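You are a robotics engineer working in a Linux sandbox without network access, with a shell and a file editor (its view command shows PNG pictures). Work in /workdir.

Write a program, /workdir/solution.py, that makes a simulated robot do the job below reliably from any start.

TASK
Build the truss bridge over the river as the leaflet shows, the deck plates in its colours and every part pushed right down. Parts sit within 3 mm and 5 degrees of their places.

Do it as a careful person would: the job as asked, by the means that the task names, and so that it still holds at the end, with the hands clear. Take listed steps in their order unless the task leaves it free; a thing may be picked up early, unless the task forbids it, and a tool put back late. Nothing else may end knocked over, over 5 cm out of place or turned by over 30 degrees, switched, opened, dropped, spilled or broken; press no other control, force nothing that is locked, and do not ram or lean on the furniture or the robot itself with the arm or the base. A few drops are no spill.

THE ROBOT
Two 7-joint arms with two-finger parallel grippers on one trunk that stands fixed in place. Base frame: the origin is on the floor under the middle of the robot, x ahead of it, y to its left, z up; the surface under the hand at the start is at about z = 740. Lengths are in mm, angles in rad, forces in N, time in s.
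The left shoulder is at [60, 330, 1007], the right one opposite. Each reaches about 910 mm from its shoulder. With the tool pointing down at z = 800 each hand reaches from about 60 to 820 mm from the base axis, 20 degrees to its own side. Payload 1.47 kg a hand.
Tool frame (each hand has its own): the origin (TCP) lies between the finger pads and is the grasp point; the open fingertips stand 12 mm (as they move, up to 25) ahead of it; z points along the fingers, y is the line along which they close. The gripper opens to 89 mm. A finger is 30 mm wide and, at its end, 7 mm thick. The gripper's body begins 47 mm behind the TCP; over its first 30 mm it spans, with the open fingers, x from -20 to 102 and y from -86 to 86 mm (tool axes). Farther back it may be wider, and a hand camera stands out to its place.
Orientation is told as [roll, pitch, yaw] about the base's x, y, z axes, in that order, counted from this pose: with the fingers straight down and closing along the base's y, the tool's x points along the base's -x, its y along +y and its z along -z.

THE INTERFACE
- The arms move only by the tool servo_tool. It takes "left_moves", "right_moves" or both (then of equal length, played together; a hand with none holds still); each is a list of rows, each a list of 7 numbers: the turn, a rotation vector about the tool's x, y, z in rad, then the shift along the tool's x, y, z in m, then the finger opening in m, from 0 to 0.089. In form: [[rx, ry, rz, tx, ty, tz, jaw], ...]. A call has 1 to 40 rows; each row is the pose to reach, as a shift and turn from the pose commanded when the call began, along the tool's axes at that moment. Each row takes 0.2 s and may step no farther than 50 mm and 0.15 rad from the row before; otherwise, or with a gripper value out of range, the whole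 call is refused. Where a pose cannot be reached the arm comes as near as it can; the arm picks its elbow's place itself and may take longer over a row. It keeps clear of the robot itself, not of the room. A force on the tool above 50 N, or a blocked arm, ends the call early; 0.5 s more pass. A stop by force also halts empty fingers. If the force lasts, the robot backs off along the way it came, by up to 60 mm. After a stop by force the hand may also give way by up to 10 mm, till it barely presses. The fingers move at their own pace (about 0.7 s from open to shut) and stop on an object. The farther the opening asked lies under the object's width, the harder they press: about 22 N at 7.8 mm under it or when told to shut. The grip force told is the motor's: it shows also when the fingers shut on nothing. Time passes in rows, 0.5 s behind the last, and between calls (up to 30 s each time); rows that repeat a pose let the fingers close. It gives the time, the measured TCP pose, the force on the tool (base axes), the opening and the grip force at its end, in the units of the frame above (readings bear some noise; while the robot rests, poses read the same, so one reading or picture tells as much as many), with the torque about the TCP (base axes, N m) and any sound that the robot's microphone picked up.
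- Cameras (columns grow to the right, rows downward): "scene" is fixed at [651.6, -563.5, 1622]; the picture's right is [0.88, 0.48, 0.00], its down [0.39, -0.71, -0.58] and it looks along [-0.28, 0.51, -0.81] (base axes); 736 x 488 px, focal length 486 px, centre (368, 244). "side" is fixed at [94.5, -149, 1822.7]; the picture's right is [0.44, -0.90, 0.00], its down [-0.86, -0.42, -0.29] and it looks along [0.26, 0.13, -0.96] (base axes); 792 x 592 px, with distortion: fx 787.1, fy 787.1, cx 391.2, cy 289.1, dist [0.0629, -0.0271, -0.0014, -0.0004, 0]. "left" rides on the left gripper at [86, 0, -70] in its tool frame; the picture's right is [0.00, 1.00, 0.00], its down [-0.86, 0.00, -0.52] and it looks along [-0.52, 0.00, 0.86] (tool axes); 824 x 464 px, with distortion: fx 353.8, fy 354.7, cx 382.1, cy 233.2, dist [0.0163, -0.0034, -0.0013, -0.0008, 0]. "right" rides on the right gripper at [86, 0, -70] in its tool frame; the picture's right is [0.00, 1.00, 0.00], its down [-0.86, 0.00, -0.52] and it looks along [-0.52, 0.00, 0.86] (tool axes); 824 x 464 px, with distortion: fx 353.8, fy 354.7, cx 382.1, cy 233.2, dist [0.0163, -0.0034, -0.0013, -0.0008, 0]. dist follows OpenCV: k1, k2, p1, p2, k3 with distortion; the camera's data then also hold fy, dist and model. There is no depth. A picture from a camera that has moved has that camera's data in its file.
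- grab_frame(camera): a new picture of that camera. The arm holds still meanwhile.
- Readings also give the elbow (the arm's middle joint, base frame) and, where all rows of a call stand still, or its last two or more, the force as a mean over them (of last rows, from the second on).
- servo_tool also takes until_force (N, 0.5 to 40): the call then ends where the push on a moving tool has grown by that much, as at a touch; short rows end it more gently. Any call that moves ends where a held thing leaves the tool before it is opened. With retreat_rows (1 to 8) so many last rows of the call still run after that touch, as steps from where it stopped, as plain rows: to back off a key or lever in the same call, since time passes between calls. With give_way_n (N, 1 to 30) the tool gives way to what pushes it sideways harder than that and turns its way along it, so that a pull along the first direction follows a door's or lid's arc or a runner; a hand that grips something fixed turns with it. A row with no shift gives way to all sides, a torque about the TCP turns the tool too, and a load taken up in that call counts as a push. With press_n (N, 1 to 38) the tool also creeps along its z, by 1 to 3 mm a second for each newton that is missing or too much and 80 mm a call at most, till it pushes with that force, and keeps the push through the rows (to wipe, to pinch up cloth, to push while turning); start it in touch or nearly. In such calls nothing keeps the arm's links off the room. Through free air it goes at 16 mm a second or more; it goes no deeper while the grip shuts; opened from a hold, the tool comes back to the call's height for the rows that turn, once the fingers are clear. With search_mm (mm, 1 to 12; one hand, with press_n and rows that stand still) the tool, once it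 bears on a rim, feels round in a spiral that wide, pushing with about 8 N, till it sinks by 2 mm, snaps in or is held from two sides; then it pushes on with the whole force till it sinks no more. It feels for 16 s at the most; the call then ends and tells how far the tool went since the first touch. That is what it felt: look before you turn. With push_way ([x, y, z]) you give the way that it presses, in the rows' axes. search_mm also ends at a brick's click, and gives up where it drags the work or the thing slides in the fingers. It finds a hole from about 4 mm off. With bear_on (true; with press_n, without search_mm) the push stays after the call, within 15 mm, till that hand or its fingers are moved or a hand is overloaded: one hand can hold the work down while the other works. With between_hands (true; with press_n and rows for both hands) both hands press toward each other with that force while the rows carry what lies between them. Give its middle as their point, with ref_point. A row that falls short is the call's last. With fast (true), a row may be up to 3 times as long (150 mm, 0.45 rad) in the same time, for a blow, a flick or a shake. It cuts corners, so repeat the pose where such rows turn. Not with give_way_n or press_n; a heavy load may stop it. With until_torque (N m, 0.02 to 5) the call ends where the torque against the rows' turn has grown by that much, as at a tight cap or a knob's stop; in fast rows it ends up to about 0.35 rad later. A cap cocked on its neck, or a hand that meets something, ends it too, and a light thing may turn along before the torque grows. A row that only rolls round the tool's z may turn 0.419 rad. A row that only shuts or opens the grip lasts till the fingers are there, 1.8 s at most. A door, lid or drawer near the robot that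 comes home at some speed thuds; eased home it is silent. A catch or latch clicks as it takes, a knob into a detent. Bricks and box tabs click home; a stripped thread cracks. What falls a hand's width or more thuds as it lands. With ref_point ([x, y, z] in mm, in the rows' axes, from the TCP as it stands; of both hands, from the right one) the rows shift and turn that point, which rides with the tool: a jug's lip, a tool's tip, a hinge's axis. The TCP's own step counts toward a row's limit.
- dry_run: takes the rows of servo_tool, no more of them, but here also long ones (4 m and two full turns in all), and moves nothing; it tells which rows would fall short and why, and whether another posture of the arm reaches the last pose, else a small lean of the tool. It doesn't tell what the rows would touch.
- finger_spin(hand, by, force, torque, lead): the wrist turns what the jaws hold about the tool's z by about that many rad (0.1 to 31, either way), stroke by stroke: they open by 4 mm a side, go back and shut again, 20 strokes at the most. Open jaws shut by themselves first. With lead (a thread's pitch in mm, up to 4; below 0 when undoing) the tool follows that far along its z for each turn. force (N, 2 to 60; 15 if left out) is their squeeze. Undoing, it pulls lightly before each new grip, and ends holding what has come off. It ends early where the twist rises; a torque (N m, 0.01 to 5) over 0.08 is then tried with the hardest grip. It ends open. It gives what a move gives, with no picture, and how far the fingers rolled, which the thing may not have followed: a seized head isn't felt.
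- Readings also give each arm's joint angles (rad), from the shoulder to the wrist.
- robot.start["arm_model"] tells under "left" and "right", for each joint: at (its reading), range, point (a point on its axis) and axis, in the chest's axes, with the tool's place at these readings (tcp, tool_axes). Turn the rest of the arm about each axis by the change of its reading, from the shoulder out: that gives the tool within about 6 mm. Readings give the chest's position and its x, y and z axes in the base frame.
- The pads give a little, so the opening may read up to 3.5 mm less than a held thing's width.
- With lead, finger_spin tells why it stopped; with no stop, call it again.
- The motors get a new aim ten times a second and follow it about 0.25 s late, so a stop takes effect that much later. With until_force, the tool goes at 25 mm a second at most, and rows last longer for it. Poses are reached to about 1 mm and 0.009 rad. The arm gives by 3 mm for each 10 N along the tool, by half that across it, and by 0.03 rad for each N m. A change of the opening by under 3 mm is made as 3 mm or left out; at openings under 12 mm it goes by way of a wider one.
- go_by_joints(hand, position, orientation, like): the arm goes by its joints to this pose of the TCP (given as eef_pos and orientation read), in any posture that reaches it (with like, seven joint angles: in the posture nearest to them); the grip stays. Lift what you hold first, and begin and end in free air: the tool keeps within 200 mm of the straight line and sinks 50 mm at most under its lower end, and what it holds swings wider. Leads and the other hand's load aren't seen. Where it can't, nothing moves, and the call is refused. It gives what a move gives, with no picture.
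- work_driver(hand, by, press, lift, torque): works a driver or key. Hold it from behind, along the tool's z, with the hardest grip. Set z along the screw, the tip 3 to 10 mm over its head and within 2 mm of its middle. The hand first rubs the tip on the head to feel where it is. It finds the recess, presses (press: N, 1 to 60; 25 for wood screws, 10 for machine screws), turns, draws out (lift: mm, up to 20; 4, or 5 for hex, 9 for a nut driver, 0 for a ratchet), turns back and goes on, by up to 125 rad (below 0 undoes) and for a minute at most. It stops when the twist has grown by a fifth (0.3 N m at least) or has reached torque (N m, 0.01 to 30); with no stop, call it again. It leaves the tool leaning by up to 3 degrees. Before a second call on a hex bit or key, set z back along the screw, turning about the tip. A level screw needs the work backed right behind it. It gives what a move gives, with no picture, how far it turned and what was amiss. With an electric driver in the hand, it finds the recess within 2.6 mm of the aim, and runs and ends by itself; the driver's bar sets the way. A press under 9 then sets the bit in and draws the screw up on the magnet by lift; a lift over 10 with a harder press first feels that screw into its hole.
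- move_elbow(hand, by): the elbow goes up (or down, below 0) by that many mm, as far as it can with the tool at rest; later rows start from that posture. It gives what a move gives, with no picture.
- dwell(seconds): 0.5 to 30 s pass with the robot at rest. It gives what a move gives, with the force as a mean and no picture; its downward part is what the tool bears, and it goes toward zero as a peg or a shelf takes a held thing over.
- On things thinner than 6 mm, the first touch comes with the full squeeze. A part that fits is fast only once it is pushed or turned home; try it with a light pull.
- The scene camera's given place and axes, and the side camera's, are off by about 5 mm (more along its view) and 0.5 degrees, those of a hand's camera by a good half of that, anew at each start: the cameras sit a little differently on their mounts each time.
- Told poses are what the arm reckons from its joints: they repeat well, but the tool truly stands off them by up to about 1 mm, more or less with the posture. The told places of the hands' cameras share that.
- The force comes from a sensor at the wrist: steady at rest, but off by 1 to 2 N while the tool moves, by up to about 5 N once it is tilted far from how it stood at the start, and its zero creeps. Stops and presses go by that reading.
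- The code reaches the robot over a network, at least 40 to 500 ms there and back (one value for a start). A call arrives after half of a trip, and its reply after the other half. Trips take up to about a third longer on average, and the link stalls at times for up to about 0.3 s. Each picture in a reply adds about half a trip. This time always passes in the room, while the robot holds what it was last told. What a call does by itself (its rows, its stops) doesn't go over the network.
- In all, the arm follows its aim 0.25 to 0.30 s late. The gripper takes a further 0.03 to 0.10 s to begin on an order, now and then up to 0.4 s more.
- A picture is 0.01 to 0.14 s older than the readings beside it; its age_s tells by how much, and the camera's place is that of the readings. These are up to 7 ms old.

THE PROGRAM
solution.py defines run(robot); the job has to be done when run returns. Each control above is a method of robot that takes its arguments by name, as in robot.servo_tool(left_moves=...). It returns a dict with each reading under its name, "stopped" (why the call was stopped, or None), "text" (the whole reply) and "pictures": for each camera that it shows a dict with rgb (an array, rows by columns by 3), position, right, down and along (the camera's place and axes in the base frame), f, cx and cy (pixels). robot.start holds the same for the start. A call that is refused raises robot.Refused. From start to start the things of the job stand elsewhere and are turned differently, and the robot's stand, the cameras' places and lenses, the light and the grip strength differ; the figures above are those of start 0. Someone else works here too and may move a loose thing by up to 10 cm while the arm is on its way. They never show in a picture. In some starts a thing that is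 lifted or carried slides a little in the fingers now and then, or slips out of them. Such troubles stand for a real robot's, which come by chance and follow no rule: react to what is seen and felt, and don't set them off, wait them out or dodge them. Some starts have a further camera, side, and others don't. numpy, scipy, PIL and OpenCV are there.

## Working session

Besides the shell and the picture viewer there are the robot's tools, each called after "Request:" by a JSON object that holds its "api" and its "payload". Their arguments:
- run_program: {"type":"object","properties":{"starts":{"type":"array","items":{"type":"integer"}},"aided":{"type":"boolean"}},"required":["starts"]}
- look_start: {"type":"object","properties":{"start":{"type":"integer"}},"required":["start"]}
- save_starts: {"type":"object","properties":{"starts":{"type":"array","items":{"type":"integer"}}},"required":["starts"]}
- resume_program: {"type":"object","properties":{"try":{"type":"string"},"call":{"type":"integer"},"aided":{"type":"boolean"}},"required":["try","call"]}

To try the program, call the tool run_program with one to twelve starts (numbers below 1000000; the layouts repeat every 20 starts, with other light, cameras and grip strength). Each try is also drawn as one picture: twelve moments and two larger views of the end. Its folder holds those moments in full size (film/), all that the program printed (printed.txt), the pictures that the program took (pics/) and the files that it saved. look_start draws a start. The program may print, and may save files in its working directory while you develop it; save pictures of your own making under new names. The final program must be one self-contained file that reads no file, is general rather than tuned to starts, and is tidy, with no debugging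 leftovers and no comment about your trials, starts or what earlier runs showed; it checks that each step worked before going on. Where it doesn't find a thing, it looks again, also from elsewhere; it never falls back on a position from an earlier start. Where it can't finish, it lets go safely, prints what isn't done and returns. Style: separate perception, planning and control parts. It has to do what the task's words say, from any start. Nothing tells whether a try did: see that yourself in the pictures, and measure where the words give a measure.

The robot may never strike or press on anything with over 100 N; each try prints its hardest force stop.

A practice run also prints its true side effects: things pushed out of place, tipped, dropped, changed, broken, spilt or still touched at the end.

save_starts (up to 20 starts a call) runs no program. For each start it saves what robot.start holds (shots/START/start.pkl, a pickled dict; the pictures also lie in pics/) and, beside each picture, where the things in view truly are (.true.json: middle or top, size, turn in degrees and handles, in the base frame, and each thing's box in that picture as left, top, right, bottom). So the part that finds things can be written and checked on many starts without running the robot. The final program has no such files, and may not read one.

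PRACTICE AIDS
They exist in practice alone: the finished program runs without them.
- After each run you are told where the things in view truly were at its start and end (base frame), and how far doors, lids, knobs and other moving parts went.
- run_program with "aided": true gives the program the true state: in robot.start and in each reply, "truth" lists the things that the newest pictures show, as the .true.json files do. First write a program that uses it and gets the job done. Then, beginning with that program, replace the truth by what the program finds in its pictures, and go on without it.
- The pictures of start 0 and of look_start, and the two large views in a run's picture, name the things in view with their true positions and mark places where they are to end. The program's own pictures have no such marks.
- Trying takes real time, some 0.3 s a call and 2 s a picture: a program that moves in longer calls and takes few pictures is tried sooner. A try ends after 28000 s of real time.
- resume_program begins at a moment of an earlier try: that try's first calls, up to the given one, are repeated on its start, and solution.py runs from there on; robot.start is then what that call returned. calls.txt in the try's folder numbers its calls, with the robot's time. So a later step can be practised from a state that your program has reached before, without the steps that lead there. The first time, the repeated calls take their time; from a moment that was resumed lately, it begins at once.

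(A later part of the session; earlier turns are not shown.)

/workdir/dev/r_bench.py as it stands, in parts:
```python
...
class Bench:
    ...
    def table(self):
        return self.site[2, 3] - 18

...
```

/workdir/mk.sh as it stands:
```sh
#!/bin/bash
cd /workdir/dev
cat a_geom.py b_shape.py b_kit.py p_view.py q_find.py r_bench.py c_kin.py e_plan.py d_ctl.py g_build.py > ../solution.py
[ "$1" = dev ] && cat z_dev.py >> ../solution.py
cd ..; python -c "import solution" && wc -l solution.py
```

```bash
cd /workdir && cat dev/r_bench.py dev/c_kin.py; cat v/t8.py
```

```text
class Part:
    def __init__(self, shape, tint, frame):
        self.shape, self.tint, self.frame = shape, tint, frame
        self.seated = self.stuck = False

    @property
    def solids(self):
        return self.shape.solids.moved(self.frame)


def mirrored(*spans):
    return Solids.spanning(*[(side * x0, side * x1, *rest) for x0, x1, *rest in spans
                             for side in (-1, 1)])


class Bench:
    """What is known of the workplace.

    The site frame lies in the middle of the base, with x along the bridge and y away
    from the robot.
    """

    GROUNDS = Solids.spanning((-800, 800, -172, 800, -60, -18), (-380, 380, -130, 180, -18, -7),
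                              (-160, 160, -55, 55, -7, 7))
    FITTINGS = mirrored(
        (142, 166, 56, 64, -7, 2), (142, 166, -64, -56, -7, 2),
        (161, 168, 38, 64, -7, 2), (161, 168, -64, -38, -7, 2),
        (217, 227, 64.5, 135.5, -7, 4), (242, 252, 64.5, 135.5, -7, 4),
        (217, 252, 64.5, 74, -7, 4), (217, 252, 126, 135.5, -7, 4),
        (87, 123, 92, 98.5, -7, 6), (87, 123, 107.5, 148.5, -7, 6), (87, 123, 157.5, 164, -7, 6))
    # Room is left for what belongs to the work at the neighbouring places of the table.
    NEIGHBOURS = Solids.spanning((-660, -449, 96, 332, -18, 23), (-660, -440, 366, 590, -18, 85),
                                 (476, 1000, 270, 336, -18, 108), (630, 1050, 380, 600, -18, 250))
    LEAFLET = Solids(pose(axes=PLAN_ON_LEAFLET[:3, :3]) @ pose((0, 153, -3)), (212, 155, 4)) + \
        Solids.spanning((-212, 212, 50, 195, 0, 90), (-212, 212, 100, 195, 90, 175),
                        (-212, 212, 150, 195, 175, 265))
    RACK = [pose((0, y, 43.5)) for y in (103, 153)]
    # The credit needed to take a part for found, to go on believing in it, and to follow it.
    FOUND, STILL_THERE, FOLLOWED = 0.53, 0.45, 0.38

    def __init__(self, site):
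        self.site = site
        self.grounds = self.GROUNDS.moved(site)
        self.fittings = (self.FITTINGS + self.NEIGHBOURS).moved(site)
        self.leaflet = Solids()
        self.slots = {k: (TRUSS, site @ slot) for k, slot in enumerate(self.RACK)}
        self.parts = [Part(shape, "wood", frame) for shape, frame in self.slots.values()]
        self.refuted = []

    @property
    def table(self):
        return self.site[2, 3] - 18

    def standing(self, *left_out):
        """Everything that stands on the table, board and base, but for some parts."""
        return sum((part.solids for part in self.parts if part not in left_out),
                   self.fittings + self.leaflet)

    def obstacles(self, *left_out):
        return self.grounds + self.standing(*left_out)

    def floors(self):
        """The level surfaces on which a loose part may lie, the lowest first."""
        decks = [part.solids[0].grown([0, 2, 9]) for part in self.parts
                 if part.seated and part.shape is GIRDER]
        return sum(decks, self.grounds)

    def ground(self, view, pixels, height):
        """The points that the pixels show at a height over a floor; NaN out of the work area."""
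        floors = self.floors()
        points = view.on_level(pixels, self.table + height)
        for level in floors.frames[1:, 2, 3] + floors.halves[1:, 2]:
            higher = view.on_level(pixels, level + height)
            above = floors.height(higher) > level - 1
            points[above] = higher[above]
        local = apply(inverse(self.site), points)
        points[(np.abs(local[:, :2] - [0, 170]) > [600, 345]).any(1)] = np.nan
        return points

    def slot_at(self, shape, frame):
        """The slot, in the rack or in the bridge, in which a part at that pose about stands."""
        return next((slot for kind, slot in self.slots.values() if kind is shape
                     and (np.abs(frame[:3, 3] - slot[:3, 3]) < [7, 7, 15]).all()
                     and frame[2, 2] > 0.95 and abs(frame[:3, 0] @ slot[:3, 0]) > 0.98), None)

    def free_slots(self, shape):
        return [slot for kind, slot in self.slots.values()
                if kind is shape and all(gap(part.frame, slot)[0] > 10 for part in self.parts)]

    def laid_flat(self, shape, frame):
        """The nearest pose in which a part lies on one of its faces, or sits in its slot."""
        up, floors, slot = upper_face(frame), self.floors(), self.slot_at(shape, frame)
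        floors = floors[floors.frames[:, 2, 3] < max(frame[2, 3], self.table)]
        level = max(floors.height(frame[None, :3, 3])[0], self.table)
        height = level - (shape.solids.corners() @ up).min() if slot is None else slot[2, 3]
        return pose([*frame[:2, 3], height], align(frame[:3, :3] @ up, EZ) @ frame[:3, :3])

    def slope(self, shape, frame):
        """The tilt (a rotation vector) that the ground under a part would give it."""
        points = apply(frame, grid(*[np.linspace(-0.5, 0.5, 7)] * 3) * (shape.size + 4))
        heights = np.maximum((self.grounds + self.fittings).height(points), self.table)
        terms = np.c_[points[:, :2] - frame[:2, 3], np.ones(len(points))]
        rise_x, rise_y, _ = np.linalg.lstsq(terms, heights, rcond=None)[0]
        return np.array([rise_y, -rise_x, 0])

    def locate(self, views, part, reach):
        """Fits a loose part, lying flat if the pictures allow it; gives its credit and pose."""
        shape, blockers, obstacles = part.shape, self.standing(part), self.obstacles(part)
        reaches = (reach, reach * 2 // 3, 4, 3, 2, 2)

        def trial(start, spread, bonus, sunk):
            frame = fit(views, shape, start, spread, reaches, blockers, part.tint)
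            slotted = self.slot_at(shape, frame) is not None
            room = 0 if slotted else shape.solids.moved(frame).clearance(obstacles)
            if not -sunk < room < 7 or np.isinf(self.grounds.height(frame[None, :3, 3])[0]):
                return 0.0, frame
            bonus += 0.02 * (frame[2, 2] > 0.7) - 0.02 * max(0, abs(room) - 2)
            return credit(views, shape, part.tint, frame, blockers) + bonus, frame

        flat, free = [5, 5, 0.05, 1e-4, 1e-4, 0.2], [5, 5, 3, 0.15, 0.15, 0.2]
        laid = self.laid_flat(shape, part.frame)
        trials = [trial(laid, flat, 0.04 if self.slot_at(shape, laid) is None else 0.08, 2.5)]
        slope = self.slope(shape, laid)
        if trials[0][0] < 0.7 or np.abs(slope).max() > 0.01:
            trials.append(trial(part.frame, free, 0, 9))
        if np.abs(slope).max() > 0.05:
            for gain in (0.8, 1.6):
                leaning = pose(laid[:3, 3], rot(gain * slope) @ laid[:3, :3])
                leaning[2, 3] -= min(0, shape.solids.moved(leaning).clearance(self.grounds))
                trials.append(trial(leaning, free, 0, 9))
        return max(trials, key=lambda item: item[0])

    def rough_poses(self, views, shape, tint, spot):
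        """Where the pictures may show a part, the likeliest first.

        Around a spot, if one is given, it may also lean on other parts or lie on them.
        """
        def possible(frame, slack):
            return -6 - slack < shape.solids.moved(frame).clearance(obstacles, 9 + slack) < 9 + slack

        obstacles, ignored = self.obstacles(), self.standing() + self.grounds[2]
        rough = [slot for slot in self.free_slots(shape) if showing(views, slot)]
        if spot is not None:
            region, ignored = Solids(pose([*spot[:2], self.table + 85]), (180, 180, 85)), self.leaflet
            known = sum((part.solids for part in self.parts if part.shape in (shape, TRUSS)), Solids())
            rough += rummage(views, SKETCHES[shape], tint, region, known, possible)
        level = [item for view in views for item in
                 scan(view, SKETCHES[shape], tint, stances(shape), self.ground, ignored)]
        return rough + [frame for score, frame in sorted(level, key=lambda item: -item[0]) if score > 0.6]

    def exposure(self, views, part):
        """The share of a part's edges that the two clearest of some views show."""
        others, shares = self.standing(part), [0, 0]
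        for view in views:
            points = part.shape.edges(part.frame, view.eye)[0]
            shares.append((view.shows(points) & ~others.hide(points, view.eye)).mean())
        return np.mean(sorted(shares)[-2:])

    def candidates(self, views, shape, tint, spot):
        """The parts of one kind that the pictures may show, with their credits."""
        tried, found, trials_left = [], [], 10 if spot is None else 32
        for frame in self.rough_poses(views, shape, tint, spot):
            if not trials_left:
                break
            rivals = [gap(part.frame, frame)[0] for worth, part in found
                      if worth > self.FOUND and part.solids.clearance(shape.solids.moved(frame)) < 0]
            if min(rivals, default=0) > 15 or any(
                    np.abs(frame[:3, 3] - other[:3, 3]).max() < 6 and
                    np.abs(np.diag(frame[:3, :3].T @ other[:3, :3])).min() > 0.95 for other in tried):
                continue
            tried.append(frame)
            trials_left -= not rivals
            for twin in [pose(), *TWINS.get(shape, [])]:
                part = Part(shape, tint, frame @ twin)
                worth, part.frame = self.locate(showing(views, frame) or views, part, 7)
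                worth -= 0.05 * sum(shape is other.shape and gap(part.frame, other.frame)[0] < 8
                                    for other in self.refuted)
                if spot is not None:
                    worth -= 0.8 * max(0, 0.8 - self.exposure(views, part))
                found.append((worth, part))
        return sorted(found, key=lambda item: -item[0])

    def loose(self):
        return [part for part in self.parts if not part.seated]

    def lacking(self, kit):
        """How many parts of each kind are yet to be found. One that can't be moved may be a mirage."""
        found = Counter((part.shape, part.tint) for part in self.parts if not part.stuck)
        return Counter(kit) - found

    def forget(self, part):
        self.parts.remove(part)
        self.refuted.append(part)

    def confirm(self, views, part, reach):
        """Refits a loose part, also in the poses that look alike; tells whether it shows."""
        before, trials = part.frame, []
        for other in [pose(), *LOOKALIKES.get(part.shape, [])]:
            part.frame = before @ other
            trials.append(self.locate(views, part, reach))
        worth, frame = max(trials, key=lambda item: item[0])
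        part.frame = frame if worth > self.STILL_THERE else before
        return worth > self.STILL_THERE

    def follow(self, views, part, spread, axes, starts):
        """Refits a part that need not lie flat, from several poses; tells whether it shows."""
        blockers, trials = self.standing(part), []
        for start in starts:
            frame = fit(views, part.shape, start, spread, (12, 8, 6, 5, 4, 3, 2), blockers, part.tint, axes)
            trials.append((credit(views, part.shape, part.tint, frame, blockers), frame))
        worth, frame = max(trials, key=lambda item: item[0])
        part.frame = frame if worth > self.FOLLOWED else part.frame
        return worth > self.FOLLOWED

    def follow_in_hand(self, views, part, tool):
        """Refits a part between the fingers, where it may have slid down or pivoted."""
        pivots = [tool @ pose(axes=rot(EY * angle)) @ inverse(tool) for angle in (0, -0.04, 0.04, -0.12, 0.12)]
        starts = [shifted(pivot @ part.frame, -slide * EZ) for pivot in pivots for slide in (0, 5, 10)]
        return self.follow(views, part, [2.5, 0.4, 4, 0.01, 0.06, 0.01], tool[:3, :3], starts)

    def follow_released(self, views, part):
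        """Refits a part that was let go in its place, where it may stand too high."""
        starts = [shifted(part.frame, rise * EZ) for rise in (0, 6)]
        return self.follow(views, part, [2, 2, 3, 0.04, 0.04, 0.04], np.eye(3), starts)

    def follow_seated(self, views, part, height):
        """Refits a part of the bridge, which has a little play at its known height."""
        level = pose([*part.frame[:2, 3], self.site[2, 3] + height],
                     align(part.frame[:3, 2], EZ) @ part.frame[:3, :3])
        part.frame = fit(views, part.shape, level, [1.2, 1.2, 0.6, 0.002, 0.002, 0.015], (5, 3, 2, 2),
                         self.standing(part), part.tint)

    def in_full_view(self, views, part):
        points = apply(part.frame, grid(*[(-0.4, 0.4)] * 2, [0.4]) * part.shape.size)
        others = self.standing(part)
        return [view for view in views
                if (view.shows(points) & ~others.hide(points, view.eye)).mean() > 0.7]

    def refresh(self, views, part):
        """Refits the loose parts around one, which may be in the fingers' way."""
        for other in self.loose():
            if other is not part and other.solids.clearance(part.solids, 45) < 45:
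                seeing = self.in_full_view(views, other)
                if seeing:
                    worth, frame = self.locate(seeing, other, 9)
                    other.frame = frame if worth > self.FOUND else other.frame

    def update(self, views, kit, spot=None):
        """Forgets the loose parts that have gone and looks for all that are missing."""
        for part in self.loose():
            seeing = self.in_full_view(views, part)
            if seeing and not self.confirm(seeing, part, 7):
                self.parts.remove(part)
        for (shape, tint), missing in self.lacking(kit).items():
            for worth, part in self.candidates(views, shape, tint, spot):
                if missing and worth > self.FOUND and \
                        all(gap(part.frame, other.frame)[0] > 10 for other in self.parts) and \
                        all(part.solids.clearance(other.solids) > -5 for other in self.loose()):
                    self.parts.append(part)
                    missing -= 1


# ----------------------------------------------------------------------------
# Planning: the arms' kinematics
# ----------------------------------------------------------------------------

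class Chain:
    """Kinematics of one arm. Postures are sought with the elbow upright."""

    LEVER = 200.0
    MARGINS = np.array([[0.1, 0.1, 0.1, 0.75, 0.1, 0.1, 0.15], [0.1, 0.1, 0.1, 0.03, 0.1, 0.1, 0.15]])

    def __init__(self, model, chest):
        self.zero = np.array(model["at"])
        self.limits = np.array(model["range"])
        self.points = apply(chest, model["point"])
        self.axes = unit(model["axis"]) @ chest[:3, :3].T
        axes = Rotation.from_matrix(np.array(model["tool_axes"]).T).as_matrix()
        self.tool = chest @ pose(model["tcp"], axes)
        self.shoulder = self.points[0]
        self.side = np.sign(self.shoulder[1])

    def forward(self, joints):
        """The tool's pose, with a point on each joint's axis and the axes."""
        turn, shift, points, axes = np.eye(3), np.zeros(3), [], []
        for point, axis, angle in zip(self.points, self.axes, joints - self.zero):
            points.append(turn @ point + shift)
            axes.append(turn @ axis)
            turn = turn @ rot(axis * angle)
            shift = points[-1] - turn @ point
        return pose(shift, turn) @ self.tool, np.array(points), np.array(axes)

    def follow(self, tool, joints):
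        """The posture nearest to the given one that reaches a pose, or None."""
        joints = np.array(joints, float)
        for _ in range(25):
            reached, points, axes = self.forward(joints)
            error = np.r_[tool[:3, 3] - reached[:3, 3],
                          self.LEVER * rotvec(tool[:3, :3] @ reached[:3, :3].T)]
            if np.linalg.norm(error) < 0.5:
                return joints
            jacobian = np.vstack([np.cross(axes, reached[:3, 3] - points).T, self.LEVER * axes.T])
            damping = np.diag([50, 50, 5e4, 50, 50, 50, 50])
            step = np.linalg.solve(jacobian.T @ jacobian + damping, jacobian.T @ error)
            joints += step / max(1.0, np.abs(step).max() / 0.4)
        return None

    def posture(self, tool):
        """Joint angles for a pose, or None where it is out of reach."""
        yaw, lean = yaw_and_lean(tool[:3, :3])
        wrist = tool[:3, 3] - 200 * tool[:3, 2]
        bearing = np.arctan2(*(wrist - self.shoulder)[1::-1])
        joints = np.array([-self.side * bearing, 0.2, 0, 2.1, 0, 0.85,
                           self.side * wrap(yaw - bearing - np.pi)])
        steps = 1 + int(np.linalg.norm(lean) / 0.5)
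        for share in np.arange(1, steps + 1) / steps:
            axes = rot(lean * share) @ tool_axes(yaw)
            joints = self.follow(pose(wrist + 200 * axes[:, 2], axes), joints)
            if joints is None:
                return None
        joints[6] = wrap(joints[6])
        return joints

    def leeway(self, joints):
        """How far the nearest joint stands from the end of its range, less a margin."""
        return min((joints - self.limits[:, 0] - self.MARGINS[0]).min(),
                   (self.limits[:, 1] - joints - self.MARGINS[1]).min())

    @staticmethod
    def wrist_bend(joints):
        """How far the wrist is from being straight or bent backward, where it is apt to flip."""
        return np.hypot(max(0, joints[5] * np.cos(joints[4])), joints[5] * np.sin(joints[4]))

    def reaches(self, tool):
        joints = self.posture(tool)
        return joints is not None and self.limits[3, 0] + 0.6 < joints[3] < self.limits[3, 1]

    def forearm(self, joints):
        _, points, _ = self.forward(joints)
        reach = points[5] - points[3]
        return Solids(pose(points[3] + reach / 2, align(EZ, unit(reach))),
                      (55, 55, np.linalg.norm(reach) / 2 + 55))

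    def bearing(self, position):
        return np.arctan2(position[1] - self.shoulder[1], position[0] - self.shoulder[0])

    def wrist_turn(self, tool, near):
        """The tool's yaw from the middle of the wrist's range, wound as near as may be to `near`."""
        yaw = yaw_and_lean(tool[:3, :3])[0]
        return near + wrap(yaw - self.bearing(tool[:3, 3]) - np.pi - near)

    def between(self, ends, turns, count):
        """Poses at even steps from one pose to another, with the wrist's turn at each given."""
        leans = [yaw_and_lean(tool[:3, :3])[1] for tool in ends]
        poses = [ends[0]]
        for share in np.arange(1, count + 1) / count:
            position, wound, lean = (first * (1 - share) + last * share for first, last in
                                     ([tool[:3, 3] for tool in ends], turns, leans))
            poses.append(pose(position, rot(lean) @ tool_axes(wound + self.bearing(position) + np.pi)))
        return poses

    def path(self, start, joints, stops, stride, turn):
        """Poses on the straight ways through some stops, turning as the wrist's range allows."""
        poses, wound = [start], self.wrist_turn(start, self.side * joints[6])
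        for stop in stops:
            distance, angle = gap(poses[-1], stop)
            if distance < 0.01 and angle < 1e-4:
                continue
            posture = self.posture(stop) if angle > 0.2 or distance > 150 and angle > 1e-4 else None
            turns = wound, self.wrist_turn(stop, wound if posture is None else self.side * posture[6])
            count = int(np.ceil(max(distance / stride, abs(turns[1] - turns[0]) / turn / 2, 1)))
            while True:
                leg = self.between((poses[-1], stop), turns, count)
                widest = max(gap(a, b)[1] for a, b in zip(leg, leg[1:]))
                if widest <= turn:
                    break
                count = int(count * widest / turn) + 1
            poses, wound = poses + leg[1:] + leg[-1:] * (stop is not stops[-1]), turns[1]
        return poses[1:] or [start]
# offline planner test on the true layouts
import sys,time,json; sys.path.insert(0,'dev'); sys.path.insert(0,'.')
from data import *
use(globals(),'a_geom','b_shape','b_kit','p_view','q_find','r_bench','c_kin','e_plan')
def world(s):
    S=pickle.load(open(f'shots/{s}/start.pkl','rb')); seen={}
    ch={h:Chain(S['arm_model'][h],pose(S['chest position'],np.array(S['chest axes']).T)) for h in HANDS}
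    for f in glob.glob(f'shots/{s}/pics/*.true.json'):
        T=json.load(open(f)); T=T if isinstance(T,list) else T.get('things',T)
        for t in T: seen[t['name'],tuple(t['centre'])]=t
    T=list(seen.values()); B=pose([t for t in T if t['name']=='river base'][0]['centre'],rot(-EZ*np.pi/2))
    b=Bench(B); b.parts=[]; lf=pickle.load(open('v/leaflets.pkl','rb')).get(s); b.leaflet=b.LEAFLET.moved(pose([*lf['centre'][:2],740],rot(EZ*np.radians(lf['yaw'])))@pose([0,-96.5,0]) if lf else B@pose((0,203,-18)))
    for t in T:
        if t['name'] not in NAME or t['name']=='river base': continue
        sh=globals()[NAME[t['name']]]; f=true_pose(t)
        if sh is TRUSS: f[2,3]+=37.5
        if t['tilt']>60: f=f@pose(axes=rot(EX*np.pi/2))
        elif t['tilt']>3:
            sl=b.slope(sh,f)
            if np.linalg.norm(sl)>0.01: f[:3,:3]=rot(unit(sl)*np.radians(t['tilt']))@f[:3,:3]
            f[2,3]-=min(0,sh.solids.moved(f).clearance(b.grounds))
        b.parts.append(Part(sh,'wood',f))
    for side in(1,-1):
        for p,c in zip(sorted([p for p in b.parts if p.shape is PLATE],key=lambda p:side*p.frame[1,3])[:3],PLATE_TINTS): p.tint=c
    return b,ch
if __name__=='__main__':
  for s in range(int(sys.argv[1]),20,int(sys.argv[2])):
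    b,ch=world(s); P=Planner(b,ch); out=[]; t0=time.time(); tr=0
    for step in building_steps(Part(BASE,None,b.site),['red','yellow','blue','blue','yellow','red']):
        for place in step:
            part=min([p for p in b.loose() if p.shape is place.shape and p.tint==place.tint],key=lambda p:gap(p.frame,place.goal())[0])
            txt=''
            for k in range(5):
                m=P.plan(part,place)
                if isinstance(m,Drag): txt+=' DRAG%s %s'%(m.shift,m.pick[:3,2]); part.frame=shifted(part.frame,m.shift); continue
                if m is None: txt+=' NONE@%s'%apply(inverse(b.site),part.frame[:3,3]).round(); part.frame=place.goal(); break
                e=m.target@m.grasp.hold; t1=time.time()
                load=gripper(m.grasp.width)+part.shape.solids.moved(inverse(m.grasp.hold))
                r=P.route(m.hand,shifted(m.pick,30*EZ),ch[m.hand].posture(m.pick),shifted(e,30*EZ),load,b.obstacles(part),50); tr+=time.time()-t1
                lean=lambda T:round(np.degrees(np.arccos(-T[2,2])))
                if k or not m.place or lean(e)>3 or r is None or m.grasp.cost>2.2 or m.jaw-m.grasp.width<10: txt+=' [%s %d>%d w%.0f+%.0f c%.1f %s]'%(m.hand[0],lean(m.pick),lean(e),m.grasp.width,m.jaw-m.grasp.width,m.grasp.cost,'NOROUTE' if r is None else '')
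                part.frame=m.target
                if m.place: break
            part.frame=place.goal(); part.seated=True; place.part=part
            if txt: out.append(part.shape.name+txt)
    print(s,'%.0fs/%.0fs'%(time.time()-t0,tr),'; '.join(out),flush=True)
```

```bash
cd /workdir && python - <<'E'
p='dev/a_geom.py'
s=open(p).read()
head='''"""Builds the truss bridge of the leaflet from the loose parts on the table.

Perception fits models of the parts to the edges and tints in the hand cameras' pictures.
Planning picks the next part, a grasp and a route, with a stop on the board where a part
has to be turned over or freed first. Control makes each move by touch and checks it on
new pictures; after a setback the table is looked over again and the work goes on.
"""
'''
if not s.startswith('"""'): open(p,'w').write(head+s)
E
sed -i 's/^_DROPS = .*/_DROPS = {}/' dev/z_dev.py; sleep 200; cat v/t8a.txt v/t8b.txt
```

```text
0 6s/2s girder [l 0>0 w46+9 c1.2 ]; plate [r 9>15 w50+18 c2.7 ]; tie [l 15>15 w12+18 c1.4 ]; tie [r 0>0 w12+18 c3.7 ]
2 5s/2s girder [l 0>0 w46+9 c1.2 ]; tie [r 15>15 w12+9 c3.0 ] [r 0>0 w12+18 c0.7 ]
4 4s/1s girder [l 0>0 w46+9 c1.2 ]; plate [r 15>15 w50+18 c3.2 ]; tie [l 0>0 w12+9 c2.1 ] [l 0>0 w12+18 c0.7 ]; tie [r 15>15 w12+18 c1.4 ]
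6 9s/2s pier [l 30>60 w49+18 c3.0 ] [l 45>45 w32+18 c2.1 ]; pier [r 45>45 w40+18 c4.2 ] [r 60>30 w32+18 c2.6 ]; girder [r 0>0 w46+9 c1.2 ]; tie [l 30>30 w12+18 c2.8 ] [l 0>0 w12+18 c0.7 ]
8 6s/2s girder [r 0>0 w46+9 c1.2 ]; plate [r 0>0 w42+18 c2.0 ] [r 0>0 w50+18 c1.2 ]; tie [r 15>15 w12+9 c3.2 ]; tie [l 0>0 w12+18 c3.7 ]
10 6s/2s girder [r 0>0 w46+9 c1.2 ]; tie [l 15>15 w12+9 c3.6 ] [l 0>0 w12+18 c0.7 ]; tie [r 15>15 w12+18 c1.4 ]
12 3s/2s girder [l 0>0 w46+9 c1.2 ]; tie [l 0>0 w12+9 c0.7 ]
14 139s/2s tie [l 0>0 w16+18 c2.3 ] [l 30>60 w16+18 c3.7 ] [l 60>30 w12+18 c4.7 ] [l 0>0 w12+18 c0.7 ]
16 8s/2s plate [l 15>15 w50+18 c2.5 ]; plate [l 0>0 w50+9 c1.2 ]; plate [r 7>15 w50+18 c2.5 ]; tie [r 0>0 w16+9 c3.7 ] [r 30>60 w16+18 c3.3 ] [r 60>30 w12+18 c3.6 ] [r 0>0 w12+18 c0.7 ]
18 3s/2s girder [l 0>0 w46+9 c1.2 ]
1 4s/2s girder [l 0>0 w46+9 c1.2 ]; tie [l 0>0 w12+9 c0.7 ]
3 7s/1s girder [r 0>0 w46+9 c1.2 ]; plate [r 6>15 w42+18 c3.0 ] [r 0>0 w50+18 c1.2 ]; tie [l 0>0 w12+9 c1.9 ]; tie [r 15>15 w12+9 c1.4 ]
5 3s/2s girder [l 25>0 w46+18 c2.3 ]; tie [l 0>0 w12+9 c1.9 ]; tie [r 15>15 w12+18 c2.3 ]
7 4s/2s pier [r 45>45 w40+18 c5.2 ] [r 60>30 w32+18 c2.6 ]; girder [l 0>0 w46+9 c1.2 ]
9 8s/2s pier [l 30>60 w49+18 c3.7 ] [l 30>60 w32+18 c1.6 ] [l 0>0 w32+18 c0.5 ]; girder [l 0>0 w46+9 c1.2 ]
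11 16s/2s girder [l 0>0 w46+9 c1.2 ]; plate DRAG[ 0. 45.  0.] [ 0.6  -0.45 -0.66] [l 15>15 w50+18 c2.5 ]
13 2s/2s 
15 5s/2s pier [r 60>30 w40+18 c4.2 ] [r 60>30 w32+18 c2.6 ]; girder [l 0>0 w46+9 c1.2 ]; tie [r 45>30 w12+18 c2.4 ]
17 3s/2s girder [l 0>0 w46+9 c1.2 ]; tie [r 0>0 w12+9 c0.7 ]
19 8s/2s pier [l 0>0 w49+18 c2.3 ] [l 60>30 w49+18 c4.3 ] [l 60>30 w32+18 c2.5 ] [l 0>0 w32+18 c0.5 ]; girder [l 0>0 w46+9 c1.2 ]
```

```bash
cd /workdir && ./mk.sh dev
```

```text
2230 solution.py
```

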